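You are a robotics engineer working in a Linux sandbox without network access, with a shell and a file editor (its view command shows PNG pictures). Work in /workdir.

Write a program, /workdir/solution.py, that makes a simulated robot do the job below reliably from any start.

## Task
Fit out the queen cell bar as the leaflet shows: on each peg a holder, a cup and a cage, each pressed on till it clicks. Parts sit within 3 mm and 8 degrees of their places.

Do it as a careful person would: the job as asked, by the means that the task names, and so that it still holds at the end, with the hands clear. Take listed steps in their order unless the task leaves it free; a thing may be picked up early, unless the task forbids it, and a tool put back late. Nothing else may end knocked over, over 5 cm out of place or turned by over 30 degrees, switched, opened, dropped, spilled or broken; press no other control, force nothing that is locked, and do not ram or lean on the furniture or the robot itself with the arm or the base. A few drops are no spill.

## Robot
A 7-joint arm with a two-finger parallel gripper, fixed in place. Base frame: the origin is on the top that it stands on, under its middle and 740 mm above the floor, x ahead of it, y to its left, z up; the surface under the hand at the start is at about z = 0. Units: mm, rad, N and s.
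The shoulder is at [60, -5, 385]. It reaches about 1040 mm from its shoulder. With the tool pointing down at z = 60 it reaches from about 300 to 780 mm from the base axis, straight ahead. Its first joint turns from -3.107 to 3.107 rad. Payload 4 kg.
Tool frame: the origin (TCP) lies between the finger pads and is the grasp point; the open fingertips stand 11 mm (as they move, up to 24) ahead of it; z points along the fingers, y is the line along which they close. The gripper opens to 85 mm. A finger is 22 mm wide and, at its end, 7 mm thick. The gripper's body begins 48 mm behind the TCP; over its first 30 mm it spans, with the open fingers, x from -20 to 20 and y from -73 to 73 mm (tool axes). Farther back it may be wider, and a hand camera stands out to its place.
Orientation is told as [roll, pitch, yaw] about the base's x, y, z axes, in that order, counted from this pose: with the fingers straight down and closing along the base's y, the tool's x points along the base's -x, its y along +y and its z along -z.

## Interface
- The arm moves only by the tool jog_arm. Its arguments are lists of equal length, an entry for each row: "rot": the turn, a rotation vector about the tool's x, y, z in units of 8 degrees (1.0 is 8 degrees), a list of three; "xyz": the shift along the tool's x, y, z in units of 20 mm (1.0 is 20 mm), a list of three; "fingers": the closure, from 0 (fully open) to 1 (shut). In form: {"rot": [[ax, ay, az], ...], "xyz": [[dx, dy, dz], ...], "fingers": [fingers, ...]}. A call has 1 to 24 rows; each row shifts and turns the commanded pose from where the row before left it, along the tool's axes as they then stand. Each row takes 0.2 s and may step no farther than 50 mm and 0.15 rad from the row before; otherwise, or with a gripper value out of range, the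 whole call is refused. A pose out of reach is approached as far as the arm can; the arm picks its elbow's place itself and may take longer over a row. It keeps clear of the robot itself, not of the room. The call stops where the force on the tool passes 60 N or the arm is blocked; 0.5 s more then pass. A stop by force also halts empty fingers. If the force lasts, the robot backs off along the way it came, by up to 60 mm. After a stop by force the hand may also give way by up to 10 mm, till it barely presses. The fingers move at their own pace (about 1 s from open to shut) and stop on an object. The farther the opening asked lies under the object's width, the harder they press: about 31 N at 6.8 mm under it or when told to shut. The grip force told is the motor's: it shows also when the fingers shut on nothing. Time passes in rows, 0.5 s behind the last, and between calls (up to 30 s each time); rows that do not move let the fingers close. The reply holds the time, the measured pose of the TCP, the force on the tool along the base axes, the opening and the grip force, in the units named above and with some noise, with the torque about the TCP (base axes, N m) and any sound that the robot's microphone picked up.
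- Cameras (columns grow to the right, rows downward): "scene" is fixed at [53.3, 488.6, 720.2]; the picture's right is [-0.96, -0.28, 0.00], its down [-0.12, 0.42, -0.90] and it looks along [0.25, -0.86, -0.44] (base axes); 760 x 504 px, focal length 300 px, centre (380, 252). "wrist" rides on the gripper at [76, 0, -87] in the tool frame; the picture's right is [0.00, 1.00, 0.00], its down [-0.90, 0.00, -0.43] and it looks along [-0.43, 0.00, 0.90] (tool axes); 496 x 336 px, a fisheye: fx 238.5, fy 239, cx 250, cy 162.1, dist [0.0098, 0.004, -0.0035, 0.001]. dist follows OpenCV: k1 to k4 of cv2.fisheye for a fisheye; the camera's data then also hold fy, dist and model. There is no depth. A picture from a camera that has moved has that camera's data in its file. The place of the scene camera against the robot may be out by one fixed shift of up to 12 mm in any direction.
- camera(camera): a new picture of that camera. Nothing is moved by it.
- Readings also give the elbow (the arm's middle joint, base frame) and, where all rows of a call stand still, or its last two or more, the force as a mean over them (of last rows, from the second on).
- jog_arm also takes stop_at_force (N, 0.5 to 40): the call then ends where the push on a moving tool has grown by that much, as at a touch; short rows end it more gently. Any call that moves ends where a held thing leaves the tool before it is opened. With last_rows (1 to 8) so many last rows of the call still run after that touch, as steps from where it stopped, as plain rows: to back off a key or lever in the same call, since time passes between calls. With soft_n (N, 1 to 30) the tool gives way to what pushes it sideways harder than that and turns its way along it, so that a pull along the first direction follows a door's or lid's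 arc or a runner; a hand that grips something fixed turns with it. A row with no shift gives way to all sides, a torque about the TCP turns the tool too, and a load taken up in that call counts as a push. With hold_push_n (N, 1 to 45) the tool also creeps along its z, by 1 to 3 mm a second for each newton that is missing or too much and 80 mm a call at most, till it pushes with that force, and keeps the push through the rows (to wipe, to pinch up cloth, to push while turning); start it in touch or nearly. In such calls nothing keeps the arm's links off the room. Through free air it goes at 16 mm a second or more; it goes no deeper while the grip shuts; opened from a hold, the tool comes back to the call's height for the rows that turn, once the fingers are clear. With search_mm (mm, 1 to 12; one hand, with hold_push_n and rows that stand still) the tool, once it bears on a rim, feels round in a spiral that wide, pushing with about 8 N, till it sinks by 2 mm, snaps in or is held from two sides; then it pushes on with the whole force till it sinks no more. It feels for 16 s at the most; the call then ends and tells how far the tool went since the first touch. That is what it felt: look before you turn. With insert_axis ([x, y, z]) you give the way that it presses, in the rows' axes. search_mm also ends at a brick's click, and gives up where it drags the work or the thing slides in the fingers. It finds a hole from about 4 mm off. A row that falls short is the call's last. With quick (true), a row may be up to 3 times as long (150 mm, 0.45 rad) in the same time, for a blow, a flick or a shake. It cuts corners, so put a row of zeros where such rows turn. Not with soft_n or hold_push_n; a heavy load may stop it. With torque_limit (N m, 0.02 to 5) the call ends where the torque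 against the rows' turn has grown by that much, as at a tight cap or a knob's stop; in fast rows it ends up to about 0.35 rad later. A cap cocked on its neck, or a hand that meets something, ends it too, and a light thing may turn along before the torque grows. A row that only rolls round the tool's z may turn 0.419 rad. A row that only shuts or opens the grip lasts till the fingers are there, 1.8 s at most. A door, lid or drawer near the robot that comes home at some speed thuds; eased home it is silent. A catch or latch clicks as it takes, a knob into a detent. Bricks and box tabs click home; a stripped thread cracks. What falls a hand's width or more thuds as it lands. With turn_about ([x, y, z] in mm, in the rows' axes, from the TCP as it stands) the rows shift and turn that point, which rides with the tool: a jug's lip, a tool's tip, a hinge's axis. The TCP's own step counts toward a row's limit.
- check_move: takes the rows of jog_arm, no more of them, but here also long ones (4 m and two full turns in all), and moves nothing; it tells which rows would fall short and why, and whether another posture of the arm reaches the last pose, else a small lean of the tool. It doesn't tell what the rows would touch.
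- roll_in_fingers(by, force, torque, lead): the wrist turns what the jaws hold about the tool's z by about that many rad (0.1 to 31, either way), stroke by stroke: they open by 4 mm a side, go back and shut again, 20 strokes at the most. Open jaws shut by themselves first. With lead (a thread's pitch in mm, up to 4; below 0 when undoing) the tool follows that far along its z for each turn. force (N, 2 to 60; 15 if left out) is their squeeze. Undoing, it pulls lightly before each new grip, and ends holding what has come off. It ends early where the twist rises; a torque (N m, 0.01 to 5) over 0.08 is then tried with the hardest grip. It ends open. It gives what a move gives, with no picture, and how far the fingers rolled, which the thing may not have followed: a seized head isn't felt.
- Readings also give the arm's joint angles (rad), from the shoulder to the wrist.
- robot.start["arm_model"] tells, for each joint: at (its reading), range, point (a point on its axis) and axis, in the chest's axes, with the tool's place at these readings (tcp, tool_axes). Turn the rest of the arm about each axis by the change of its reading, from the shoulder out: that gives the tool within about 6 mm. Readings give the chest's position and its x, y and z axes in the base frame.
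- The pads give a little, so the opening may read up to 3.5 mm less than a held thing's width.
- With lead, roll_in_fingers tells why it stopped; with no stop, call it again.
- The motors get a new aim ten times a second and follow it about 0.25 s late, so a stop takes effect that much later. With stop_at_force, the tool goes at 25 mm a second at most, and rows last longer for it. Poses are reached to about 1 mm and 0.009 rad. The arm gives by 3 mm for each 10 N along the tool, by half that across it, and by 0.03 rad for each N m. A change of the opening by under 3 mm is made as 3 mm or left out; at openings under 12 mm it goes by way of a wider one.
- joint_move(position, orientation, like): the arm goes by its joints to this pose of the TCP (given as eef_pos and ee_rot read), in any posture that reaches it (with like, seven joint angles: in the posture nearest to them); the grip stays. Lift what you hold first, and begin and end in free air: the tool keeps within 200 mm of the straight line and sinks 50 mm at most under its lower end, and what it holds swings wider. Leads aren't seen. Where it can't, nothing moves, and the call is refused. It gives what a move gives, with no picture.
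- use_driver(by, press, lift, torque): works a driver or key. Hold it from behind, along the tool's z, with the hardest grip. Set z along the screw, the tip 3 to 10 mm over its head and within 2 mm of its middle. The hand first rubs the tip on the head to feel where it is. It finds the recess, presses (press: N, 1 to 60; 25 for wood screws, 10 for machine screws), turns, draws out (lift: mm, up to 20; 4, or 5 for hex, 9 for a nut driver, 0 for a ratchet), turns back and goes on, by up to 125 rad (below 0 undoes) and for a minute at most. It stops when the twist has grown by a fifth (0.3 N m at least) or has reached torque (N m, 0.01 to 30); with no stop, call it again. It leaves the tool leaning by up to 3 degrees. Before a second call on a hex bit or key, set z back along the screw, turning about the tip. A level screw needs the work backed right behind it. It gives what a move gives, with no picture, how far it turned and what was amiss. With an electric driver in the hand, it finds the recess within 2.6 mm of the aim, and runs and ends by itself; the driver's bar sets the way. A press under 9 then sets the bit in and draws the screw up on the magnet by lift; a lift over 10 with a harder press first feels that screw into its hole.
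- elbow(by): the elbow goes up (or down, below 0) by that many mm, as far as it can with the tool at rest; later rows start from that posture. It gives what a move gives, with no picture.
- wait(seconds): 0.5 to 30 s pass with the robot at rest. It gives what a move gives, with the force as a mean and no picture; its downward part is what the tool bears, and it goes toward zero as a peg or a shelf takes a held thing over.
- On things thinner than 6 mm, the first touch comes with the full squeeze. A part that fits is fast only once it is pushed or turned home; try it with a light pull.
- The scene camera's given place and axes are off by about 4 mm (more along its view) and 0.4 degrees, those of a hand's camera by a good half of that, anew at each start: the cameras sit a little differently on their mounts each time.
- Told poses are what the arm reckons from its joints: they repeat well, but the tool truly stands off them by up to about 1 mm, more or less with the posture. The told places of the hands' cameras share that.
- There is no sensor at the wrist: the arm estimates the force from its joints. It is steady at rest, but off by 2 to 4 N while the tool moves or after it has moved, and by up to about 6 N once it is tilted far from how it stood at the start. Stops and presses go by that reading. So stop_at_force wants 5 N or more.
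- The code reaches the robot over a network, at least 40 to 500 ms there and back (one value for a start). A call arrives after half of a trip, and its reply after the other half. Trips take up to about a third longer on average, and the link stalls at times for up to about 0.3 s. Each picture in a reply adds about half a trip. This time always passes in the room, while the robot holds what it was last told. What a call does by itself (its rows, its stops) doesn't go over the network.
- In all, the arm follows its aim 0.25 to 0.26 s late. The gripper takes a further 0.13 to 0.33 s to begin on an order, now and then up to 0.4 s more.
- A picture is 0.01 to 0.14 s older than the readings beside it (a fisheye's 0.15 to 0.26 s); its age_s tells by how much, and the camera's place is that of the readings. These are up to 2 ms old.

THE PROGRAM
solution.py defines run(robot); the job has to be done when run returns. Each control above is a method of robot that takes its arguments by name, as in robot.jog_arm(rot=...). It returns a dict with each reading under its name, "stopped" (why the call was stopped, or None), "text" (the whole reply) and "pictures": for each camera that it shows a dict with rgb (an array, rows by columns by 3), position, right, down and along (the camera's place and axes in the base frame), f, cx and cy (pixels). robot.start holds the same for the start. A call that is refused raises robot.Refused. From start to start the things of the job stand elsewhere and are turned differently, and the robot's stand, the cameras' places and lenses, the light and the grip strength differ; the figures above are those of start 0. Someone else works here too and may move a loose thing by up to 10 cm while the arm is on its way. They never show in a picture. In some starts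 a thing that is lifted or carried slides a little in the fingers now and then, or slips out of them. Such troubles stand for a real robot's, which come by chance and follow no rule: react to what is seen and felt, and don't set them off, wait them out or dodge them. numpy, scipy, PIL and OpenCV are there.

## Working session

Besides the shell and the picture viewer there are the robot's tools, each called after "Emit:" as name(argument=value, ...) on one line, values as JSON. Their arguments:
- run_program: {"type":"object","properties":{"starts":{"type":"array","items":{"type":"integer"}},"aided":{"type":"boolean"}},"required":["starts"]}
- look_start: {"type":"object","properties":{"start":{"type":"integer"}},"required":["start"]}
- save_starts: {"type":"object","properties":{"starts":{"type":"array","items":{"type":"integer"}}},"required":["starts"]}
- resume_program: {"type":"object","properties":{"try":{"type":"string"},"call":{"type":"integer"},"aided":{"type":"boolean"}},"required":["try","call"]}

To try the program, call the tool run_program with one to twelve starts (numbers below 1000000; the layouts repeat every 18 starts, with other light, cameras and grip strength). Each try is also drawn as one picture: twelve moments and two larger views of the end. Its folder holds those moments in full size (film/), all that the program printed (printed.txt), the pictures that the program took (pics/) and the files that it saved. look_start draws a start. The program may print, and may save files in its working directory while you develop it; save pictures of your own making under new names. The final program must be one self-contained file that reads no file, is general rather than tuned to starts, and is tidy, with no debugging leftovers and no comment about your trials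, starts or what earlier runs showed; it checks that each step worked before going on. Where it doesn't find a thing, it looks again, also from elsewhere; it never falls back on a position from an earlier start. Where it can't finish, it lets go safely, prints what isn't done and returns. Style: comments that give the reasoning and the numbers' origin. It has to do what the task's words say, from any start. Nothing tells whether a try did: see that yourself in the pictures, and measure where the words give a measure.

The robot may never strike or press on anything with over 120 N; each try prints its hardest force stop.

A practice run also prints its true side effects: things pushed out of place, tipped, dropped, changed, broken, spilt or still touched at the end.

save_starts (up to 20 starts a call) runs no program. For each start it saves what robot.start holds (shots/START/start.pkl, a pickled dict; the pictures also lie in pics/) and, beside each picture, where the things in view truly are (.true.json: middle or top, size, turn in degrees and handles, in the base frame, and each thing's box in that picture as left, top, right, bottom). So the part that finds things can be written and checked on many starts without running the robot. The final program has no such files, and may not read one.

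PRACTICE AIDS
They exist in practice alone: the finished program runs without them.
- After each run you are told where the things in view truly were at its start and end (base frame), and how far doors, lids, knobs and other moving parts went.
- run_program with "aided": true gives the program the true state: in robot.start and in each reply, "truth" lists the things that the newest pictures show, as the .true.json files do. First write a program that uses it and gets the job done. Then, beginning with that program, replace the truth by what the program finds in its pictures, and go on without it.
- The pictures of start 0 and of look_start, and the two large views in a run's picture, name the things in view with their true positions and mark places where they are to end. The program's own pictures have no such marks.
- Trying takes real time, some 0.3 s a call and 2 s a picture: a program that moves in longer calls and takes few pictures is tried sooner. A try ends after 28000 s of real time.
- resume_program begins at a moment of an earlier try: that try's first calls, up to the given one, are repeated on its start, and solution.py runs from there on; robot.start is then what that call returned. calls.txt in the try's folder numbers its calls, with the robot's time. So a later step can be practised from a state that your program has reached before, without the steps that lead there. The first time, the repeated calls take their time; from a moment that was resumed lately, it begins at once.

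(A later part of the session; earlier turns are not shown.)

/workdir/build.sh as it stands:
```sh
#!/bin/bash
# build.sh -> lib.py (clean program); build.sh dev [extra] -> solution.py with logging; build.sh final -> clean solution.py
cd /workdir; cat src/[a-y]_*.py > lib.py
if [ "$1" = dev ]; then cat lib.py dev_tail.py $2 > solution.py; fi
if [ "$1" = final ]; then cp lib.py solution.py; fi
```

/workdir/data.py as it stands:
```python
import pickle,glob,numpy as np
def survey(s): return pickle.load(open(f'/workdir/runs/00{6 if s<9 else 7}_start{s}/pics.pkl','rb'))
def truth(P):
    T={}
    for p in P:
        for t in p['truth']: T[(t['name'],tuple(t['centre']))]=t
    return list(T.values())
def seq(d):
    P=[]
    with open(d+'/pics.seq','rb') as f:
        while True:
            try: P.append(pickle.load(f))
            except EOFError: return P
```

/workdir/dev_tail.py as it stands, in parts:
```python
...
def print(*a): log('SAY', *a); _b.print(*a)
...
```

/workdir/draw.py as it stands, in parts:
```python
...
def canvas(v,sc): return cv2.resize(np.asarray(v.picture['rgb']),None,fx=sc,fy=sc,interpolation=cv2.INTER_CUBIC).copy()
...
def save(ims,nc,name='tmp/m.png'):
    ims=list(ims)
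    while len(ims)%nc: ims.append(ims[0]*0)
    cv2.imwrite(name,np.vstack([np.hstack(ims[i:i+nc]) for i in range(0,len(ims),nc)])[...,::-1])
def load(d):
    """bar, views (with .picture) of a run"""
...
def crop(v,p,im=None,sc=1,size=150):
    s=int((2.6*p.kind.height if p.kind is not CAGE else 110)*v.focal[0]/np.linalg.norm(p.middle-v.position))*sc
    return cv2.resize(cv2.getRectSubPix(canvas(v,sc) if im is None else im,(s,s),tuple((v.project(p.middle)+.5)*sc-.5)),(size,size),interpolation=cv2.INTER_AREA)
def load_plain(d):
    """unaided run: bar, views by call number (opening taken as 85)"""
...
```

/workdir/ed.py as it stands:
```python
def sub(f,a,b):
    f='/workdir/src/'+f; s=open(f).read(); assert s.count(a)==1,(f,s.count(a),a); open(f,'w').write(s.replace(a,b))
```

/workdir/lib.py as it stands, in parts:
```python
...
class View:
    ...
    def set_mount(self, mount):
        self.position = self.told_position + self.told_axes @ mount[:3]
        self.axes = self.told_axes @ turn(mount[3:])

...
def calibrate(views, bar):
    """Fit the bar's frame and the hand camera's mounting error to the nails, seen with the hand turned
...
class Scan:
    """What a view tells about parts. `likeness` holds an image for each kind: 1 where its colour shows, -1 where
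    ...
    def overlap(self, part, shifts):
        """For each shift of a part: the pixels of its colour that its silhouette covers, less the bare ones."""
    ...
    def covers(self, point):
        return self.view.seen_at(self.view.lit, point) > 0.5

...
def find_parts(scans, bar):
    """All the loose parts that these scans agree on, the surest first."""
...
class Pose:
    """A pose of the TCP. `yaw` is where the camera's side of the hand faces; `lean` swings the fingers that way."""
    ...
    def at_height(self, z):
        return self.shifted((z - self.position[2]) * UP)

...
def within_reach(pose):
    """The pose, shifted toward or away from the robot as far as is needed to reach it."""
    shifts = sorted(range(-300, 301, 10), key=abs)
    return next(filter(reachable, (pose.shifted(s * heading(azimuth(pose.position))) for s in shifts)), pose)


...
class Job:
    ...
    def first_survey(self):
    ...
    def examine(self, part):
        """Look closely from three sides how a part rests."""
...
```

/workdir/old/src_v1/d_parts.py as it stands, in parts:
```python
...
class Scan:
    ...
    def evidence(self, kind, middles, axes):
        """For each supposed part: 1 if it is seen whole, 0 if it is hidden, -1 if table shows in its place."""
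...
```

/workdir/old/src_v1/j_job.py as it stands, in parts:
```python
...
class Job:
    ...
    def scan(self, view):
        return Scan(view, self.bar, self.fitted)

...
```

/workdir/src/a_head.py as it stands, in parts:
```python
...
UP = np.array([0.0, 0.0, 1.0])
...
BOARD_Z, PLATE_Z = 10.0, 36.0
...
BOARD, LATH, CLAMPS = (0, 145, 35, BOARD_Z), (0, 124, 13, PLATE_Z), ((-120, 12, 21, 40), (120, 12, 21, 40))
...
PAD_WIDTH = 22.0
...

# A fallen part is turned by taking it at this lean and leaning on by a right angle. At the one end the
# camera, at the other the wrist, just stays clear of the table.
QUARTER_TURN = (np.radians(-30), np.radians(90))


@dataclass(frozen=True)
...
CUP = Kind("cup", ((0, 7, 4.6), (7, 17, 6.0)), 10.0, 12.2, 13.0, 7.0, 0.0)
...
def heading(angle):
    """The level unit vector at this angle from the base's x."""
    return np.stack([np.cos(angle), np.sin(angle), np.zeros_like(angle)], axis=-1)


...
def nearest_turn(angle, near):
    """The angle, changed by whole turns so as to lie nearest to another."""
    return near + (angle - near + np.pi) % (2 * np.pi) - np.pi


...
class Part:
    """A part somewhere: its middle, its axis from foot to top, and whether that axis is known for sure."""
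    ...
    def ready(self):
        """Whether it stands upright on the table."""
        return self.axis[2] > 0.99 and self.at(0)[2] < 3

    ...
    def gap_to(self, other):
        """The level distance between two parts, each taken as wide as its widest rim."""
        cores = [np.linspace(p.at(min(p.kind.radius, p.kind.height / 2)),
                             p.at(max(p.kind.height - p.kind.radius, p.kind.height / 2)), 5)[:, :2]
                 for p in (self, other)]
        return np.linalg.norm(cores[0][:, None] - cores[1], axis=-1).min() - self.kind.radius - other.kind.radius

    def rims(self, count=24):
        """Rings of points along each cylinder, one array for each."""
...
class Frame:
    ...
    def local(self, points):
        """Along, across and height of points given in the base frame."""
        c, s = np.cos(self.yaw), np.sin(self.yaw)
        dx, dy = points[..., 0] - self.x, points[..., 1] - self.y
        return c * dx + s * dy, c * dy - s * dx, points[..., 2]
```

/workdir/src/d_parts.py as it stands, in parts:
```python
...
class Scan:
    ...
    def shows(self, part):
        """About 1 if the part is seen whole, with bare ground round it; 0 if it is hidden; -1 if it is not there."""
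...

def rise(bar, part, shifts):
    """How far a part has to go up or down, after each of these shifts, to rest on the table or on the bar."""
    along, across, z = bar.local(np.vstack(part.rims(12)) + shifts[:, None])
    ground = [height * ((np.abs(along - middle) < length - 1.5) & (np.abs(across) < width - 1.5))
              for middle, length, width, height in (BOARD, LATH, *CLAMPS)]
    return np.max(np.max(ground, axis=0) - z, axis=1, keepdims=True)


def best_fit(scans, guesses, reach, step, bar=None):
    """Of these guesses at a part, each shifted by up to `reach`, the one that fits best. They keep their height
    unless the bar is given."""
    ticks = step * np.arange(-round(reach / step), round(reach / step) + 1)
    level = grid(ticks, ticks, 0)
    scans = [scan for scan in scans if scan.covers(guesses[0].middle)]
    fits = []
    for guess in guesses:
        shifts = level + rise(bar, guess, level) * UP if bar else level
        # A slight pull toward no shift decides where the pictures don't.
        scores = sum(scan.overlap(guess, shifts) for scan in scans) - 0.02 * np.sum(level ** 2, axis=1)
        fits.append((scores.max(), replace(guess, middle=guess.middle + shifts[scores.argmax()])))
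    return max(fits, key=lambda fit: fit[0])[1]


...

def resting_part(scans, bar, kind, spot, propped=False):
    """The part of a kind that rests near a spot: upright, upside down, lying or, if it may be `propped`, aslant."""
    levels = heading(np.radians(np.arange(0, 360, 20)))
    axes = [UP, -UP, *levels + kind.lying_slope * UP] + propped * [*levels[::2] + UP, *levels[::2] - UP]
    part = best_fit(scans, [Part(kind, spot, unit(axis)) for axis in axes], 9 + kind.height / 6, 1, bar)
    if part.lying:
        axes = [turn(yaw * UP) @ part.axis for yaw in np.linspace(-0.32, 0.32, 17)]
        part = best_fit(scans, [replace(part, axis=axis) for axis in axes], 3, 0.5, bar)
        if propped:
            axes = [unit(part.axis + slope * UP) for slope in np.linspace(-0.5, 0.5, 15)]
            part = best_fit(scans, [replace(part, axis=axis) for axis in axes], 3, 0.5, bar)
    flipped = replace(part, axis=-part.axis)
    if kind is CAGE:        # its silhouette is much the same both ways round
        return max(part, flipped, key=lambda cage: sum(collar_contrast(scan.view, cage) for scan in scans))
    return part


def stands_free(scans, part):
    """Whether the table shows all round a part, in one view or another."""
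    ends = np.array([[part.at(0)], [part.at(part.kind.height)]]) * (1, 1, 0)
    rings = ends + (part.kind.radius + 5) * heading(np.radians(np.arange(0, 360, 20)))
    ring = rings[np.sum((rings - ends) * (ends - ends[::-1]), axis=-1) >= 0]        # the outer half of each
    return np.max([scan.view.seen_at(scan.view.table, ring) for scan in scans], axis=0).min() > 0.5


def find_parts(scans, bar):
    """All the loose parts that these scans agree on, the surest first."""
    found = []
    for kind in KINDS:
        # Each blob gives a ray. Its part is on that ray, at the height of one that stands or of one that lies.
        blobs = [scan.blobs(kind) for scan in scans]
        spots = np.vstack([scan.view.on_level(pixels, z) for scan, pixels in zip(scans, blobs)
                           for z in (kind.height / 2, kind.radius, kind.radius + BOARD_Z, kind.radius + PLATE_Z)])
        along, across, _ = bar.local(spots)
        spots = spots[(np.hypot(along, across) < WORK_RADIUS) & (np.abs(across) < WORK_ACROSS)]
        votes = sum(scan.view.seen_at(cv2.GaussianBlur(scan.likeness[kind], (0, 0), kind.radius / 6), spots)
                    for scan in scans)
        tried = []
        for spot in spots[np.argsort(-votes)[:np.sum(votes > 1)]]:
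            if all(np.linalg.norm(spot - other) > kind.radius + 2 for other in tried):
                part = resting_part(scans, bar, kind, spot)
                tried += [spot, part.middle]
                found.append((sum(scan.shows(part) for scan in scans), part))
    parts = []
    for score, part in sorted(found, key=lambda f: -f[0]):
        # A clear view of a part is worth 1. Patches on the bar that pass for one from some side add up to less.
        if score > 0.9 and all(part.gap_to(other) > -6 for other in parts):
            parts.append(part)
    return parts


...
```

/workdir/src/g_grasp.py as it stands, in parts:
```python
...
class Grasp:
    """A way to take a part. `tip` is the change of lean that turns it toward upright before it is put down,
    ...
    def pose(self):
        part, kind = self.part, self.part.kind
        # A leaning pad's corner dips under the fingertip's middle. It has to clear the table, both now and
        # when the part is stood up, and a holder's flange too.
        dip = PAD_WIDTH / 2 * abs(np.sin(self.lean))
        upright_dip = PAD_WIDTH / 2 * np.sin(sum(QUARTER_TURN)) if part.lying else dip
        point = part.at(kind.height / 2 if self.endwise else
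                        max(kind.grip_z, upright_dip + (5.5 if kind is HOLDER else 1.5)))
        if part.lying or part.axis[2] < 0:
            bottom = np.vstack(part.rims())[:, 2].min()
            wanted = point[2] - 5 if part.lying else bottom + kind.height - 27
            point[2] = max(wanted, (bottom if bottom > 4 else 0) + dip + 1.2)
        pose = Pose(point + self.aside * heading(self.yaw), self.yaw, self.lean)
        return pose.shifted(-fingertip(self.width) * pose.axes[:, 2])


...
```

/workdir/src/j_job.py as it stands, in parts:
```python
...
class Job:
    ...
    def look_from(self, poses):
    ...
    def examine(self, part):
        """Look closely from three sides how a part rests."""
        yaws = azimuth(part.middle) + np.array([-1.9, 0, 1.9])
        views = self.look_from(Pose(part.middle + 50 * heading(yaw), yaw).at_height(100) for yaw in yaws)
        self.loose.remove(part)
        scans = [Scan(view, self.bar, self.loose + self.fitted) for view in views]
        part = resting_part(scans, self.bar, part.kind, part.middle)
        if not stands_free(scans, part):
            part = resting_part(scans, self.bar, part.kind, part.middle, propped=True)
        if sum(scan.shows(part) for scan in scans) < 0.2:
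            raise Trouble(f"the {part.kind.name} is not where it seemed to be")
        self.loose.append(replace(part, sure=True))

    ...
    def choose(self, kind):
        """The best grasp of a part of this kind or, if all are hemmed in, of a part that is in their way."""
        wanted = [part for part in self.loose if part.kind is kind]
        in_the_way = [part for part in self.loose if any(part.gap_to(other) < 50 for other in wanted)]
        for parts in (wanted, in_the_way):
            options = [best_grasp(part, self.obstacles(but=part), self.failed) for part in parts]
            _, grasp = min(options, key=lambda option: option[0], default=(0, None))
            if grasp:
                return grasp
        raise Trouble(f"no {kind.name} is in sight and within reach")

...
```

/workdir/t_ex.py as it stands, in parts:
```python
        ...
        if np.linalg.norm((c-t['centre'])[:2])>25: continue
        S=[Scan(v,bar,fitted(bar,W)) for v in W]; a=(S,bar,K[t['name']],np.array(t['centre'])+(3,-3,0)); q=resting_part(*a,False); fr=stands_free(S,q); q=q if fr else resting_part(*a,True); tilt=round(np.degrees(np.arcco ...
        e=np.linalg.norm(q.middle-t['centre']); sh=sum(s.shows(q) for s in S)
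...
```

View /workdir/tmp/m.png

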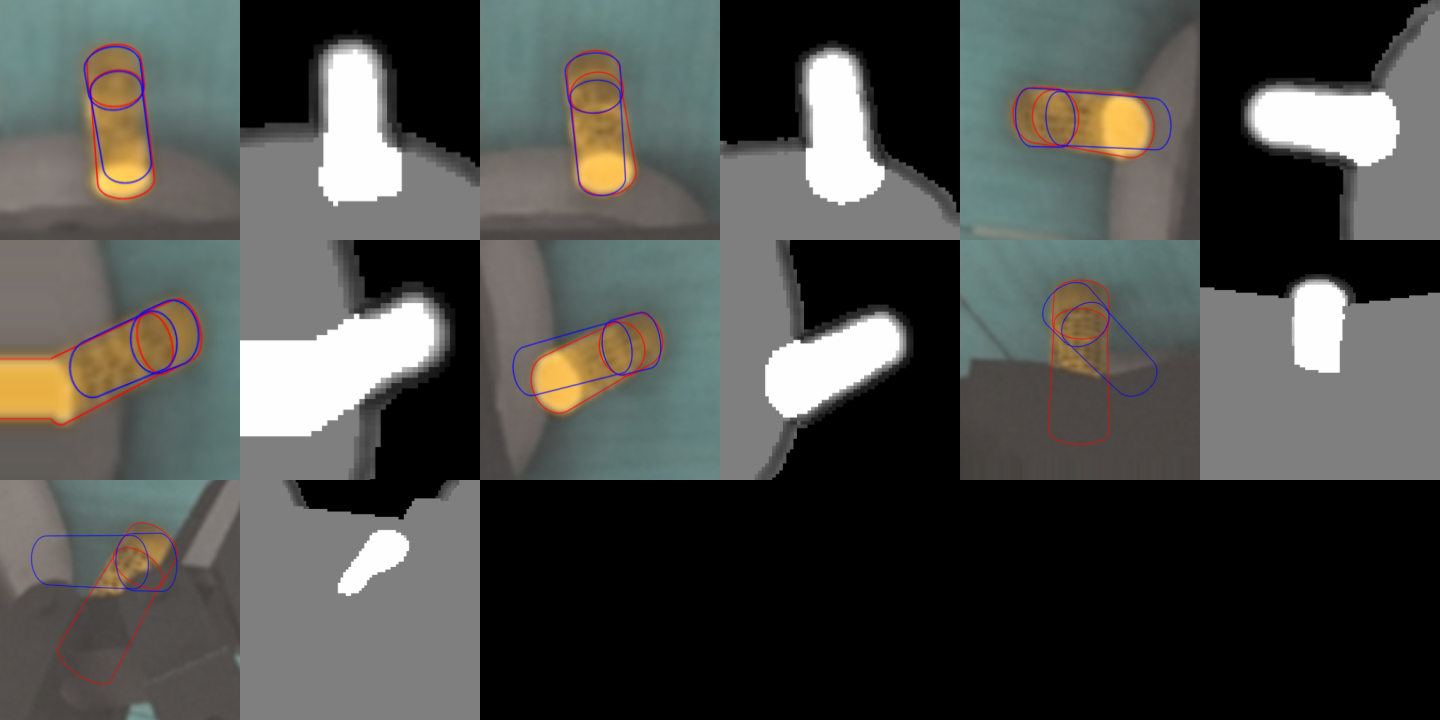

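```bash
cd /workdir; python - <<'E'
from ed import sub
s=open('src/d_parts.py').read(); a=s.index('def stands_free'); b=s.index('def find_parts'); s=s[:a]+'''def evidence(scans, part):
    """About the number of clear views that show a part."""
    return sum(scan.shows(part) for scan in scans)


'''+s[b:]; open('src/d_parts.py','w').write(s)
sub('d_parts.py','''                found.append((sum(scan.shows(part) for scan in scans), part))
    parts = []
    for score, part in sorted(found, key=lambda f: -f[0]):
        # A clear view of a part is worth 1. Patches on the bar that pass for one from some side add up to less.
        if score > 0.9 and all(part.gap_to(other) > -6 for other in parts):
            parts.append(part)
    return parts
''','''                # Patches of the bar that pass for a part from some side add up to less than one clear view.
                if evidence(scans, part) > 0.9:
                    found.append(part)
    parts = []
    for part in sorted(found, key=lambda part: -evidence(scans, part)):
        if all(part.gap_to(other) > -6 for other in parts):
            rivals = [other for other in found if other.kind is part.kind and part.gap_to(other) < -6]
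            parts.append(best_fit(scans, rivals, 0, 1))
    return parts
''')
sub('j_job.py','''        views = self.look_from(Pose(part.middle + 50 * heading(yaw), yaw).at_height(100) for yaw in yaws)
''','''        above = within_reach(Pose(part.middle, 0).at_height(100)).position
        views = self.look_from(Pose(above + 50 * heading(yaw), yaw) for yaw in yaws)
''')
sub('j_job.py','''        part = resting_part(scans, self.bar, part.kind, part.middle)
        if not stands_free(scans, part):
            part = resting_part(scans, self.bar, part.kind, part.middle, propped=True)
        if sum(scan.shows(part) for scan in scans) < 0.2:
''','''        for aslant in (False, True):
            part = resting_part(scans, self.bar, part.kind, part.middle, aslant)
        if evidence(scans, part) < 0.2:
''')
sub('d_parts.py','''def resting_part(scans, bar, kind, spot, propped=False):
    """The part of a kind that rests near a spot: upright, upside down, lying or, if it may be `propped`, aslant."""
''','''def resting_part(scans, bar, kind, spot, aslant=False):
    """The part of a kind that rests near a spot: upright, upside down, lying or, if that is allowed for, `aslant`."""
''')
sub('d_parts.py','+ propped * [','+ aslant * [')
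sub('d_parts.py','        if propped:','        if aslant:')
sub('j_job.py','''        """The best grasp of a part of this kind or, if all are hemmed in, of a part that is in their way."""
        wanted = [part for part in self.loose if part.kind is kind]
''','''        """The best grasp of a part of this kind, unless another has to be cleared away first."""
        on_bar = [part for part in self.loose if part.middle[2] > PLATE_Z + 3]
        wanted = [part for part in self.loose if part.kind is kind]
''')
sub('j_job.py','for parts in (wanted, in_the_way):','for parts in (on_bar, wanted, in_the_way):')
sub('a_head.py','''
# A fallen part is turned by taking it at this lean and leaning on by a right angle. At the one end the
# camera, at the other the wrist, just stays clear of the table.
QUARTER_TURN = (np.radians(-30), np.radians(90))
''','')
sub('g_grasp.py','''        upright_dip = PAD_WIDTH / 2 * np.sin(sum(QUARTER_TURN)) if part.lying else dip
''','''        upright_dip = PAD_WIDTH / 2 * np.sin(np.pi / 3) if part.lying else dip
''')
sub('g_grasp.py','''    if part.lying:
        yaws = nearest_turn(np.arctan2(part.axis[1], part.axis[0]) + np.radians([0, 90, 180, 270]), outward)
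        grasps = [Grasp(part, yaws[0], *QUARTER_TURN)] if part.axis[2] < 0.3 else []
    else:
        yaws = outward + np.radians(np.arange(-150, 151, 10))
        grasps = [Grasp(part, yaw, *QUARTER_TURN, aside=2.0) for yaw in yaws if part.axis[2] < 0]
''','''    # A fallen part is turned by a right angle at most, from a lean of -30 degrees to one of 60. At the one end
    # the camera, at the other the wrist, just stays clear of the table.
    tip = np.arccos(np.clip(part.axis[2], 0, 1))
    if part.lying:
        yaws = nearest_turn(np.arctan2(part.axis[1], part.axis[0]) + np.radians([0, 90, 180, 270]), outward)
        grasps = [Grasp(part, yaws[0], -tip / 3, tip)]
    else:
        yaws = outward + np.radians(np.arange(-150, 151, 10))
        grasps = [Grasp(part, yaw, -tip / 3, tip, aside=2.0) for yaw in yaws if part.axis[2] < 0]
''')
E
./build.sh; sed -i 's/q=resting_part(\*a,False); fr=stands_free(S,q); q=q if fr else resting_part(\*a,True)/q=resting_part(*a,False); fr=True; q=resting_part(*a[:3],q.middle,True)/' t_ex.py; cat det.sh t_det.py; grep -n "QUARTER\|stands_free\|propped" src/*
```

```text
./build.sh; export OMP_NUM_THREADS=1; (python t_det.py '013*' '012*' > tmp/a.txt & python t_det.py '010*' '011*' > tmp/b.txt; wait; cat tmp/a.txt tmp/b.txt | sed -E 's/ (ho|cu|ca)0\.[3-7][LV]? FALSE\[[^]]*\]//g; s/ (ho|cu|ca)[3-9]\.[0-9][LV]?\/[012]( |$)/ /g;s/ (ho|cu|ca)[3-9]\.[0-9][LV]?\/[012]( |$)/ /g')
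from draw import *
import time,sys,glob
def truths(V):
    T={}
    for v in V:
        for t in v.truth:
            if t['name'] in K and all(np.linalg.norm(np.array(k)-t['centre'])>5 for k in T): T[tuple(t['centre'])]=t
    return list(T.values())
def cls(a): return 'U' if a>.9 else 'V' if a<-.9 else 'L'
def report(name,bar,V):
    t0=time.time(); S=[Scan(v,bar,[]) for v in V]; t1=time.time(); T=truths(V); parts=find_parts(S,bar); out=[];hit=0
    for p in parts:
        d,t=min(((np.linalg.norm(p.middle-t['centre']),t) for t in T),key=lambda x:x[0])
        ok=d<8 and K[t['name']] is p.kind; hit+=ok
        if ok: t['hit']=1
        c=cls(np.cos(np.radians(t['tilt'])))
        out.append(f"{p.kind.name[:2]}{sum(s.shows(p) for s in S):.1f}"+cls(p.axis[2]).strip('U')+(f"/{d:.0f}"+('' if c==cls(p.axis[2]) else '!'+c) if ok else f" FALSE{p.middle.round()}"))
    print(name,hit,len(T),f'{t1-t0:.0f}+{time.time()-t1:.0f}s',' '.join(out),[(t['name'],t['centre']) for t in T if 'hit' not in t])
if __name__=='__main__':
  for d in sorted(sum((glob.glob('runs/'+a) for a in sys.argv[1:]),[])):
    bar,V=load(d)
    if '013' in d: report(d[5:],bar,[v for v in V if v.who.endswith('experiment>look_from>look')])
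    else: report(d[5:],bar,V[:11])
```

```bash
cd /workdir; bash det.sh | cut -c1-220; cat > tmp/v.py <<'E'
import sys; sys.path.insert(0,'.')
from draw import *
for n in range(18,24):
    bar,V=load_plain(f'023_start{n}'); S=[Scan(v,bar,[]) for v in V[:11]]
    print(n,bar,[f"{p.kind.name[:2]}{evidence(S,p):.1f}{'' if p.ready else '!'}" for p in find_parts(S,bar)])
E
python tmp/v.py
```

```text
012_start12 12 12 0+13s ca6.0/0 ho4.2/1 ho3.2/1 []
012_start13 12 12 0+12s cu6.0/1 cu5.7/1 ca2.9/1 cu2.2/2 []
012_start14 12 12 0+14s ho6.1/0 cu4.4/1 ca2.8/1 []
012_start15 12 12 0+15s ca7.7/1 ca5.6/0 cu2.7/2 []
012_start16 12 12 0+13s cu6.6/2 cu5.5L/6!U cu2.1/1 []
012_start17 12 12 0+17s ho5.9/2 cu5.1/1 ca4.8/3 []
013_start0 12 12 0+31s cu6.2L/1 cu5.2L/1 ho1.9L/1 []
013_start12 12 12 0+22s ho6.3L/1 ca5.5L/1 cu2.2L/5 []
013_start16 12 12 0+28s ca6.6L/6 cu4.1L/0 cu2.9L/2 cu2.7L/0 []
013_start9 10 12 0+27s cu7.0L/1 ho5.8/1 ho2.8L FALSE[484. -87.  11.] [('cup holder', [487.0, -79.0, 11.0]), ('cell cup', [-728.0, 125.0, -734.0])]
010_start0 12 12 0+16s cu7.0/1 cu4.6/2 ho2.6/1 []
010_start2 12 12 0+15s cu6.0/1 ho4.7/1 ho3.6/1 []
010_start3 12 12 0+14s ca6.5/1 ho5.8/1 cu3.9/1 []
010_start4 12 12 0+15s cu6.9/2 ho5.2/2 cu4.7/3 []
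010_start5 12 12 0+15s ho5.6/1 ca4.4/1 cu2.8/1 ho2.2/0 []
010_start6 12 12 0+18s ca7.2/1 ho5.8/1 ho2.3/0 []
011_start10 12 12 0+16s cu6.1L/5!U ho5.5/1 ca3.7/1 []
011_start11 12 12 0+17s ho7.1/1 ho5.9/1 cu3.5/1 []
011_start2 12 12 0+16s ho5.6/1 ho4.7/1 ho3.5/1 []
011_start7 11 12 0+15s ca6.6/2 cu5.3/1 ca4.0L FALSE[233.  17.  13.] [('roller cage', [199.0, 22.0, 36.0])]
011_start8 12 12 0+16s ho7.1/1 ca5.8/1 cu2.2/1 []
011_start9 12 12 0+17s ca7.1/0 ho4.9/0 cu3.0/1 []
18 Frame(x=np.float64(500.28547017508026), y=np.float64(64.32106648638603), yaw=np.float64(-0.0008896618255509601)) ['ca7.8', 'ca7.2', 'ca6.8', 'cu6.7', 'cu6.2', 'ho5.6', 'ho4.9', 'cu4.7', 'cu4.5', 'ca4.0', 'ho3.9', 'ho2.3']
19 Frame(x=np.float64(500.45950027313955), y=np.float64(14.7500477719706), yaw=np.float64(-0.0009961494473867522)) ['ca7.7', 'ca7.2', 'ca7.0', 'ho6.0', 'ho5.9', 'ho5.8', 'ho3.8', 'cu3.8', 'ca3.0', 'cu3.4', 'cu3.3', 'cu2.5']
20 Frame(x=np.float64(450.0350215358159), y=np.float64(-34.45968465460708), yaw=np.float64(0.0013052160781853012)) ['cu7.6', 'ca7.2', 'ca6.8', 'cu6.7', 'ho6.0', 'ho5.7', 'ho4.9', 'cu4.8', 'ca4.5', 'ca4.4', 'cu3.9', 'ho3.6']
21 Frame(x=np.float64(307.70079671312527), y=np.float64(400.407959001379), yaw=np.float64(0.7852622886909456)) ['ho8.1', 'cu7.5', 'ca7.0', 'cu5.9', 'ca5.6', 'ho5.6', 'ho5.6', 'ca5.1', 'ho4.8', 'ca4.7', 'cu4.5', 'cu4.0']
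22 Frame(x=np.float64(500.7792980873662), y=np.float64(14.185918907772653), yaw=np.float64(-0.0017596849674635679)) ['ca7.7', 'ho7.7', 'cu7.3', 'ca7.1', 'ho6.0', 'ho5.7', 'ca5.6', 'ho5.1', 'cu4.8', 'cu4.4', 'cu4.1', 'ca3.4']
23 Frame(x=np.float64(498.78229324546027), y=np.float64(114.54997495371744), yaw=np.float64(0.0004847948979520657)) ['ca7.6', 'ca6.5', 'ho6.1', 'ho6.0', 'cu5.6', 'ca4.7', 'cu4.6', 'cu4.5', 'ho4.2', 'ca4.1', 'cu2.9', 'ho2.4', 'ca4.6']
```

```bash
cd /workdir; cat > tmp/v.py <<'E'
import sys; sys.path.insert(0,'.')
from draw import *
import lib,inspect
exec(inspect.getsource(lib.find_parts).replace('    parts = []\n','    return found\n'))
for d in ('012_start16','011_start10','011_start7'):
    bar,V=load(d); S=[Scan(v,bar,[]) for v in V[:11]]; F=find_parts(S,bar)
    for p in F:
        if any(not q.ready and q.kind is p.kind and p.gap_to(q)<-6 and evidence(S,q)>3 for q in F):
            o=np.array([s.overlap(p,np.zeros((1,3)))[0] if s.covers(p.middle) else 0 for s in S]).round()
            print(d,p.kind.name,p.middle,p.axis,'%.1f'%evidence(S,p),o.sum(),o.astype(int))
E
python tmp/v.py
```

```text
012_start16 holder [670.84  93.57  10.  ] [0. 0. 1.] 5.6 1511.0 [  0   0 124 278 202 169   0   0 411 198 129]
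012_start16 holder [786.48 -39.06  10.  ] [0. 0. 1.] 4.6 868.0 [  0   0  85   0 185 174   0   0 181 165  78]
012_start16 holder [786.99 -40.1   10.  ] [0. 0. 1.] 4.5 869.0 [  0   0  89   0 188 171   0   0 182 161  78]
012_start16 holder [667.56  94.62  11.25] [-0.82  0.53 -0.21] 4.1 1259.0 [  0   0 106 224 159 119   0   0 360 172 119]
012_start16 holder [779.44 -37.73  11.18] [-0.98 -0.08 -0.21] 3.2 682.0 [  0   0  74   0 151  94   0   0 157 135  71]
012_start16 cup [443.37  23.17  13.74] [-0.25 -0.97  0.  ] 5.5 1140.0 [ 63   0  71 202  80   0 181 234 195  61  53]
011_start10 holder [769.27 -86.01  10.  ] [0. 0. 1.] 5.6 1222.0 [  0   0 115 195 206 170   0   0 246 191  99]
011_start10 holder [765.96 -84.44  11.2 ] [-0.94  0.27 -0.21] 4.4 1070.0 [  0   0  95 167 184 140   0   0 226 169  89]
011_start10 cup [415.26 -23.64  13.03] [-0.87 -0.49  0.  ] 6.1 1163.0 [ 58  77  74 225  73   0 148 219 162  61  66]
011_start10 cup [415.09 -23.69  13.03] [-0.87 -0.49  0.  ] 6.2 1163.0 [ 58  77  75 226  73   0 147 219 161  61  66]
011_start7 cage [258.34  13.5   36.  ] [0. 0. 1.] 6.2 5996.0 [ 369  628  529 1358  458    0   95  703  907  453  496]
011_start7 cage [260.22  13.54  36.  ] [0. 0. 1.] 6.6 6016.0 [ 368  632  538 1337  451    0   95  709  911  452  523]
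011_start7 cage [220.68  17.97  12.54] [-0.99  0.16  0.  ] 3.2 4887.0 [356 720 624 806 359   0  49 534 586 362 491]
011_start7 cage [232.51  16.51  12.58] [ 0.99 -0.12 -0.  ] 3.9 5243.0 [364 730 644 888 376   0  91 624 661 375 490]
011_start7 cage [258.88  13.51  36.  ] [0. 0. 1.] 6.4 6011.0 [ 369  631  534 1355  455    0   95  705  908  453  506]
011_start7 cage [233.    16.73  12.58] [ 0.99 -0.12  0.  ] 4.0 5252.0 [363 729 646 900 375   0  92 625 662 374 486]
011_start7 cage [199.1   21.82  36.  ] [0. 0. 1.] 4.7 3945.0 [353 592 556 806 401   0   0 230   0 425 582]
011_start7 cage [259.96  14.25  36.  ] [0. 0. 1.] 6.3 5966.0 [ 370  627  523 1306  451    0   95  715  910  457  512]
```

```bash
cd /workdir; python - <<'E'
from ed import sub
sub('d_parts.py','''    parts = []
    for part in sorted(found, key=lambda part: -evidence(scans, part)):
        if all(part.gap_to(other) > -6 for other in parts):
            rivals = [other for other in found if other.kind is part.kind and part.gap_to(other) < -6]
            parts.append(best_fit(scans, rivals, 0, 1))
    return parts
''','''    # Seen from one side only, a part that stands looks like one that lies behind it. Standing is the likelier.
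    parts = []
    for part in sorted(found, key=lambda part: -evidence(scans, part) * (1.4 if part.ready else 1)):
        if all(part.gap_to(other) > -6 for other in parts):
            parts.append(part)
    return parts
''')
E
./build.sh
cat > tmp/v.py <<'E'
import sys; sys.path.insert(0,'.')
from draw import *
ims=[]
for d,c in (('012_start16',(443,23,9)),('011_start10',(415,-24,9))):
    bar,V=load(d); bar,m=calibrate([v for v in V[:11] if v.position[2]<250],bar)
    for v in V: v.set_mount(m)
    S=[Scan(v,bar,[]) for v in V[:11]]
    q=resting_part(S,bar,CUP,np.array(c,float)); u=best_fit(S,[Part(CUP,np.array([*c[:2],8.5]),UP)],8,.5)
    print(q.middle,q.axis,u.middle,bar.local(u.middle),[(sum(s.overlap(p,np.zeros((1,3)))[0] for s in S if s.covers(p.middle)),evidence(S,p)) for p in (q,u)])
    n=0
    for s in S:
        v=s.view
        if s.shows(u)==0 or n==8: continue
        n+=1; im=canvas(v,8); part(im,v,u,8); part(im,v,q,8,(0,0,255)); ims.append(crop(v,u,im,8,180)); l=cv2.resize(np.uint8(s.likeness[CUP]*127+127),None,fx=8,fy=8,interpolation=0); ims.append(crop(v,u,np.dstack([l]*3),8,180))
save(ims,8)
E
python tmp/v.py
```

```text
[443.5  23.5  13.8] [-0.29 -0.96  0.  ] [443.   22.    8.5] (np.float64(-6.932994690031467), np.float64(-43.25853498973687), array(8.5)) [(np.float32(1152.9543), np.float64(5.616497558249148)), (np.float32(1042.9742), np.float64(6.879226140475762))]
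[415.   -23.5   13.03] [-0.87 -0.49  0.  ] [412.5 -24.5   8.5] (np.float64(-87.11179834386328), np.float64(-40.37223167956549), array(8.5)) [(np.float32(1145.1357), np.float64(6.067646864690331)), (np.float32(1110.4064), np.float64(8.029162920540728))]
```

View /workdir/tmp/m.png

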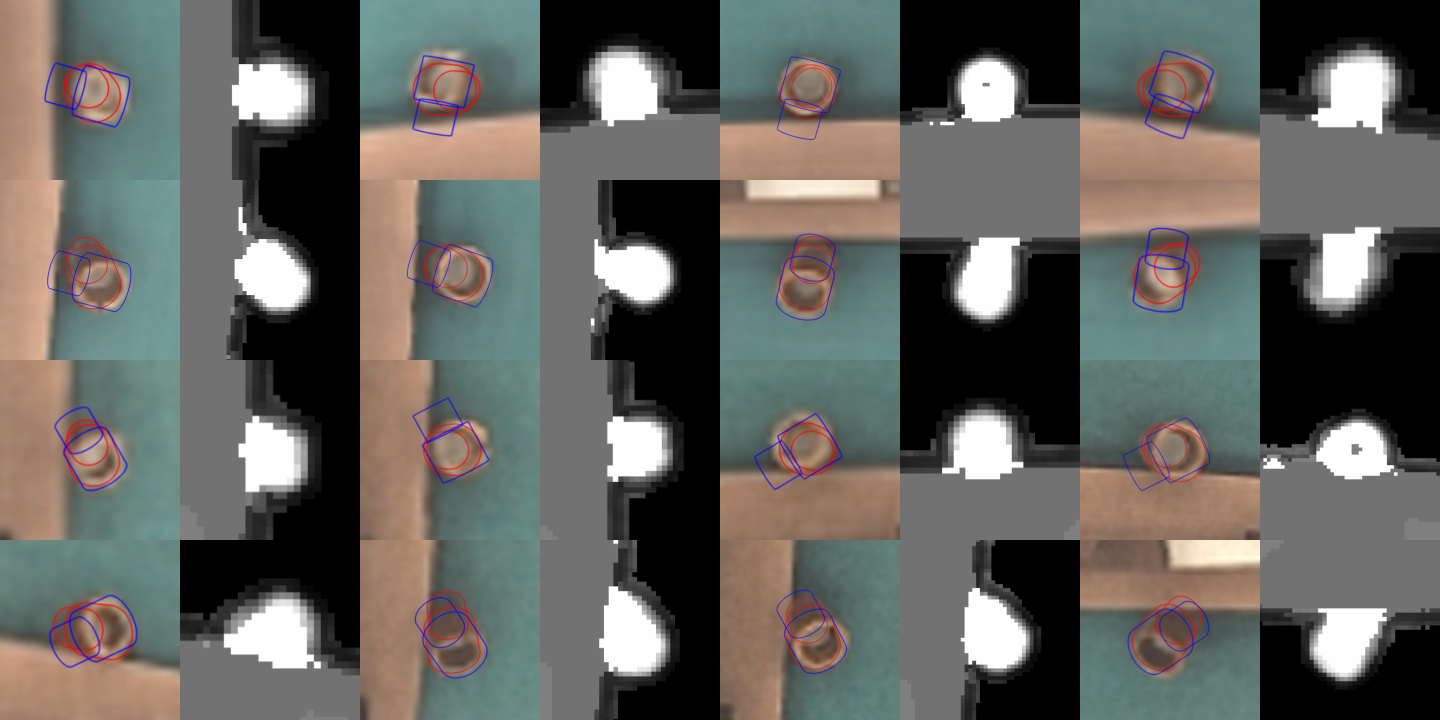

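```bash
cd /workdir; python - <<'E'
from ed import sub
s=open('src/d_parts.py').read(); a=s.index('def rise('); b=s.index('def best_fit'); s=s[:a]+'''def ground(bar, points):
    """The height of the table or the bar at these points."""
    along, across, _ = bar.local(points)
    return np.max([height * ((np.abs(along - middle) < length - 1.5) & (np.abs(across) < width - 1.5))
                   for middle, length, width, height in (BOARD, LATH, *CLAMPS)], axis=0)


def resting_shifts(bar, part, shifts):
    """Level shifts of a part, each with the rise that lets it rest, less those that hang it from an edge."""
    points = np.vstack(part.rims(12)) + shifts[:, None]
    rise = np.max(ground(bar, points) - points[..., 2], axis=1)
    hanging = points[..., 2].min() + rise - ground(bar, part.middle + shifts)
    return (shifts + rise[:, None] * UP)[hanging <= max(hanging.min(), 3)]


'''+s[b:]; open('src/d_parts.py','w').write(s)
sub('d_parts.py','level + rise(bar, guess, level) * UP if bar','resting_shifts(bar, guess, level) if bar')
sub('d_parts.py','np.sum(level ** 2, axis=1)','np.sum(shifts[:, :2] ** 2, axis=1)')
E
cat > x24.py <<'E'

def experiment(robot):
    job = Job(robot); job.first_survey()
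    for p in list(job.loose):
        try: job.examine(p)
        except Trouble as t: print(t)
E
./build.sh dev x24.py; python tmp/v.py
```

```text
[443.   22.    8.5] [0. 0. 1.] [443.   22.    8.5] (np.float64(-6.932994690031467), np.float64(-43.25853498973687), array(8.5)) [(np.float32(1042.9742), np.float64(6.879226140475762)), (np.float32(1042.9742), np.float64(6.879226140475762))]
[413.  -24.    8.5] [0. 0. 1.] [412.5 -24.5   8.5] (np.float64(-87.11179834386328), np.float64(-40.37223167956549), array(8.5)) [(np.float32(1101.3811), np.float64(7.513217968439861)), (np.float32(1110.4064), np.float64(8.029162920540728))]
```

Emit:
run_program(starts=[1000,1006,1009,1015,1005,1001], aided=true)

```text
start 1000: the program ran to its end; ended at 266 s after 113 calls; force stops 0; side effects: none; picture: runs/025_start1000/film.png
truly, at the start (base frame, mm): cup holder middle [661.0, -17.0, 10.0], turned 138.0 degrees; cell cup middle [330.0, 24.0, 9.0], turned -122.0 degrees; roller cage middle [346.0, -153.0, 36.0], turned -54.0 degrees; cup holder middle [729.0, 10.0, 10.0], turned -148.0 degrees; cell cup middle [530.0, 111.0, 9.0], turned -38.0 degrees; roller cage middle [426.0, -116.0, 36.0], turned 58.0 degrees; cup holder middle [672.0, 69.0, 10.0], turned 17.0 degrees; cell cup middle [413.0, -26.0, 9.0], turned -56.0 degrees; roller cage middle [596.0, -62.0, 36.0], turned -17.0 degrees; cup holder middle [770.0, -86.0, 10.0], turned -179.0 degrees; cell cup middle [444.0, 188.0, 9.0], turned -150.0 degrees; roller cage middle [496.0, -40.0, 36.0], turned -79.0 degrees
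truly, at the end (base frame, mm): cup holder middle [661.0, -17.0, 10.0], turned 138.0 degrees; cell cup middle [330.0, 24.0, 9.0], turned -122.0 degrees; roller cage middle [346.0, -153.0, 36.0], turned -54.0 degrees; cup holder middle [729.0, 10.0, 10.0], turned -148.0 degrees; cell cup middle [530.0, 111.0, 9.0], turned -38.0 degrees; roller cage middle [426.0, -116.0, 36.0], turned 58.0 degrees; cup holder middle [672.0, 69.0, 10.0], turned 17.0 degrees; cell cup middle [413.0, -26.0, 9.0], turned -56.0 degrees; roller cage middle [596.0, -62.0, 36.0], turned -17.0 degrees; cup holder middle [770.0, -86.0, 10.0], turned -179.0 degrees; cell cup middle [444.0, 188.0, 9.0], turned -150.0 degrees; roller cage middle [496.0, -40.0, 36.0], turned -79.0 degrees; cell bar leaflet middle [579.0, -304.0, 133.0], turned 176.0 degrees; grafting tool middle [99.0, -260.0, 4.0], turned -156.0 degrees

start 1006: the program ran to its end; ended at 258 s after 113 calls; force stops 0; side effects: none; picture: runs/025_start1006/film.png
truly, at the start (base frame, mm): cup holder middle [671.0, 94.0, 10.0], turned -39.0 degrees; cell cup middle [683.0, 243.0, 9.0], turned 86.0 degrees; roller cage middle [310.0, -26.0, 36.0], turned -139.0 degrees; cup holder middle [787.0, -39.0, 10.0], turned -41.0 degrees; cell cup middle [346.0, 137.0, 9.0], turned -119.0 degrees; roller cage middle [373.0, -52.0, 36.0], turned 112.0 degrees; cup holder middle [671.0, 40.0, 10.0], turned -77.0 degrees; cell cup middle [443.0, 20.0, 9.0], turned -45.0 degrees; roller cage middle [445.0, 209.0, 36.0], turned 33.0 degrees; cup holder middle [521.0, 146.0, 10.0], turned 132.0 degrees; cell cup middle [553.0, -1.0, 9.0], turned -30.0 degrees; roller cage middle [260.0, 53.0, 36.0], turned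 147.0 degrees; cell bar leaflet middle [453.0, -209.0, 133.0], turned -174.0 degrees
truly, at the end (base frame, mm): cup holder middle [671.0, 94.0, 10.0], turned -39.0 degrees; cell cup middle [683.0, 243.0, 9.0], turned 86.0 degrees; roller cage middle [310.0, -26.0, 36.0], turned -139.0 degrees; cup holder middle [787.0, -39.0, 10.0], turned -41.0 degrees; cell cup middle [346.0, 137.0, 9.0], turned -119.0 degrees; roller cage middle [373.0, -52.0, 36.0], turned 112.0 degrees; cup holder middle [671.0, 40.0, 10.0], turned -77.0 degrees; cell cup middle [443.0, 20.0, 9.0], turned -45.0 degrees; roller cage middle [445.0, 209.0, 36.0], turned 33.0 degrees; cup holder middle [521.0, 146.0, 10.0], turned 132.0 degrees; cell cup middle [553.0, -1.0, 9.0], turned -30.0 degrees; roller cage middle [260.0, 53.0, 36.0], turned 147.0 degrees

start 1009: the program ran to its end; ended at 262 s after 114 calls; force stops 0; side effects: none; picture: runs/025_start1009/film.png
truly, at the start (base frame, mm): cup holder middle [697.0, 62.0, 10.0], turned -112.0 degrees; roller cage middle [408.0, -62.0, 36.0], turned -99.0 degrees; cup holder middle [764.0, -81.0, 10.0], turned -72.0 degrees; cell cup middle [319.0, -99.0, 9.0], turned -136.0 degrees; roller cage middle [158.0, -24.0, 36.0], turned 130.0 degrees; cup holder middle [658.0, -63.0, 10.0], turned 58.0 degrees; cell cup middle [473.0, -159.0, 9.0], turned -19.0 degrees; roller cage middle [593.0, -42.0, 36.0], turned -133.0 degrees; cup holder middle [695.0, 6.0, 10.0], turned -173.0 degrees; cell cup middle [356.0, 172.0, 9.0], turned -164.0 degrees; roller cage middle [621.0, 84.0, 36.0], turned 164.0 degrees
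truly, at the end (base frame, mm): cup holder middle [697.0, 62.0, 10.0], turned -112.0 degrees; cell cup middle [741.0, -157.0, 9.0], turned 53.0 degrees; roller cage middle [408.0, -62.0, 36.0], turned -99.0 degrees; cup holder middle [764.0, -81.0, 10.0], turned -72.0 degrees; cell cup middle [319.0, -99.0, 9.0], turned -136.0 degrees; roller cage middle [158.0, -24.0, 36.0], turned 130.0 degrees; cup holder middle [658.0, -63.0, 10.0], turned 58.0 degrees; cell cup middle [473.0, -159.0, 9.0], turned -19.0 degrees; roller cage middle [593.0, -42.0, 36.0], turned -133.0 degrees; cup holder middle [695.0, 6.0, 10.0], turned -173.0 degrees; cell cup middle [356.0, 172.0, 9.0], turned -164.0 degrees; roller cage middle [621.0, 84.0, 36.0], turned 164.0 degrees; cell bar leaflet middle [590.0, -303.0, 133.0], turned -176.0 degrees; bee candy tin middle [920.0, -300.0, 30.0], turned 168.0 degrees

start 1015: the program ran to its end; ended at 271 s after 114 calls; force stops 0; side effects: none; picture: runs/025_start1015/film.png
truly, at the start (base frame, mm): cup holder middle [495.0, -163.0, 10.0], turned -74.0 degrees; cell cup middle [627.0, 73.0, 9.0], turned 139.0 degrees; roller cage middle [199.0, 22.0, 36.0], turned 9.0 degrees; cup holder middle [484.0, 106.0, 10.0], turned -165.0 degrees; cell cup middle [788.0, -6.0, 9.0], turned 162.0 degrees; roller cage middle [345.0, 207.0, 36.0], turned 48.0 degrees; cup holder middle [636.0, -94.0, 10.0], turned -133.0 degrees; cell cup middle [449.0, -130.0, 9.0], turned -43.0 degrees; roller cage middle [415.0, 149.0, 36.0], turned 161.0 degrees; cup holder middle [773.0, 106.0, 10.0], turned 95.0 degrees; cell cup middle [541.0, -132.0, 9.0], turned -176.0 degrees; roller cage middle [262.0, 13.0, 36.0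], turned -105.0 degrees; cell bar leaflet middle [562.0, -317.0, 133.0], turned 176.0 degrees
truly, at the end (base frame, mm): cup holder middle [495.0, -163.0, 10.0], turned -74.0 degrees; cell cup middle [627.0, 73.0, 9.0], turned 139.0 degrees; roller cage middle [199.0, 22.0, 36.0], turned 9.0 degrees; cup holder middle [484.0, 106.0, 10.0], turned -165.0 degrees; cell cup middle [788.0, -6.0, 9.0], turned 162.0 degrees; roller cage middle [345.0, 207.0, 36.0], turned 48.0 degrees; cup holder middle [636.0, -94.0, 10.0], turned -133.0 degrees; cell cup middle [449.0, -130.0, 9.0], turned -43.0 degrees; roller cage middle [415.0, 149.0, 36.0], turned 161.0 degrees; cup holder middle [773.0, 106.0, 10.0], turned 95.0 degrees; cell cup middle [541.0, -132.0, 9.0], turned -176.0 degrees; roller cage middle [262.0, 13.0, 36.0], turned -105.0 degrees

start 1005: the program ran to its end; ended at 271 s after 113 calls; force stops 0; side effects: none; picture: runs/025_start1005/film.png
truly, at the start (base frame, mm): cup holder middle [557.0, 481.0, 10.0], turned -71.0 degrees; cell cup middle [252.0, 257.0, 9.0], turned 136.0 degrees; roller cage middle [363.0, 176.0, 36.0], turned -165.0 degrees; cup holder middle [629.0, 424.0, 10.0], turned 117.0 degrees; cell cup middle [275.0, 281.0, 9.0], turned 41.0 degrees; roller cage middle [170.0, 86.0, 36.0], turned 165.0 degrees; cup holder middle [540.0, 335.0, 10.0], turned -127.0 degrees; cell cup middle [464.0, 399.0, 9.0], turned 35.0 degrees; roller cage middle [295.0, 79.0, 36.0], turned -84.0 degrees; cup holder middle [442.0, 216.0, 10.0], turned -130.0 degrees; cell cup middle [587.0, 284.0, 9.0], turned 129.0 degrees; roller cage middle [444.0, 141.0, 36.0], turned -59.0 degrees; cell bar leaflet middle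 [640.0, 99.0, 133.0], turned -143.0 degrees
truly, at the end (base frame, mm): cup holder middle [557.0, 481.0, 10.0], turned -71.0 degrees; cell cup middle [252.0, 257.0, 9.0], turned 136.0 degrees; roller cage middle [363.0, 176.0, 36.0], turned -165.0 degrees; cup holder middle [629.0, 424.0, 10.0], turned 117.0 degrees; cell cup middle [275.0, 281.0, 9.0], turned 41.0 degrees; roller cage middle [170.0, 86.0, 36.0], turned 165.0 degrees; cup holder middle [540.0, 335.0, 10.0], turned -127.0 degrees; cell cup middle [464.0, 399.0, 9.0], turned 35.0 degrees; roller cage middle [295.0, 79.0, 36.0], turned -84.0 degrees; cup holder middle [442.0, 216.0, 10.0], turned -130.0 degrees; cell cup middle [587.0, 284.0, 9.0], turned 129.0 degrees; roller cage middle [444.0, 141.0, 36.0], turned -59.0 degrees; cell bar leaflet middle [640.0, 99.0, 133.0], turned -143.0 degrees; bee candy tin middle [898.0, 333.0, 30.0], turned -147.0 degrees

start 1001: the program ran to its end; ended at 305 s after 113 calls; force stops 0; side effects: none; picture: runs/025_start1001/film.png
truly, at the start (base frame, mm): cup holder middle [584.0, -38.0, 10.0], turned 100.0 degrees; cell cup middle [571.0, -96.0, 9.0], turned -145.0 degrees; roller cage middle [410.0, -44.0, 36.0], turned -92.0 degrees; cup holder middle [516.0, -121.0, 10.0], turned 103.0 degrees; cell cup middle [334.0, 75.0, 9.0], turned 157.0 degrees; roller cage middle [503.0, 88.0, 36.0], turned 50.0 degrees; cup holder middle [452.0, -125.0, 10.0], turned 160.0 degrees; cell cup middle [268.0, -2.0, 9.0], turned -145.0 degrees; roller cage middle [377.0, 79.0, 36.0], turned -4.0 degrees; cup holder middle [444.0, 107.0, 10.0], turned -91.0 degrees; cell cup middle [665.0, -101.0, 9.0], turned -9.0 degrees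; roller cage middle [358.0, -39.0, 36.0], turned -34.0 degrees; cell bar leaflet middle [424.0, -262.0, 133.0], turned -180.0 degrees
truly, at the end (base frame, mm): cup holder middle [584.0, -38.0, 10.0], turned 100.0 degrees; cell cup middle [571.0, -96.0, 9.0], turned -145.0 degrees; roller cage middle [410.0, -44.0, 36.0], turned -92.0 degrees; cup holder middle [516.0, -121.0, 10.0], turned 103.0 degrees; cell cup middle [334.0, 75.0, 9.0], turned 157.0 degrees; roller cage middle [503.0, 88.0, 36.0], turned 50.0 degrees; cup holder middle [452.0, -125.0, 10.0], turned 160.0 degrees; cell cup middle [268.0, -2.0, 9.0], turned -145.0 degrees; roller cage middle [377.0, 79.0, 36.0], turned -4.0 degrees; cup holder middle [444.0, 107.0, 10.0], turned -91.0 degrees; cell cup middle [665.0, -101.0, 9.0], turned -9.0 degrees; roller cage middle [358.0, -39.0, 36.0], turned -34.0 degrees; cell bar leaflet middle [424.0, -262.0, 133.0], turned -180.0 degrees; bee candy tin middle [870.0, -300.0, 30.0], turned 168.0 degrees
```

```bash
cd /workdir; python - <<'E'
import glob,re,numpy as np
for d in sorted(glob.glob('runs/025*')):
    n=0
    for l in open(d+'/log.txt'):
        if l[0].isdigit(): c=l.split()[0]
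        if l.startswith('EXAMINE '): a=l; n+=1
        elif l.startswith('EXAMINED'):
            x,y=(np.array(re.findall(r'-?\d+\.\d*',s),float) for s in (a,l))
            if np.abs(x-y).max()>2.5 or y[5]<9.9: print(d[5:],c,a.strip(),l.strip())
        elif l.startswith('SAY'): print(d[5:],c,a.strip(),l.strip())
    print(d,n)
E
```

```text
runs/025_start1000 12
runs/025_start1001 12
runs/025_start1005 12
runs/025_start1006 12
runs/025_start1009 12
runs/025_start1015 12
```

```bash
cd /workdir; ./build.sh dev
```

```text
(no output)
```

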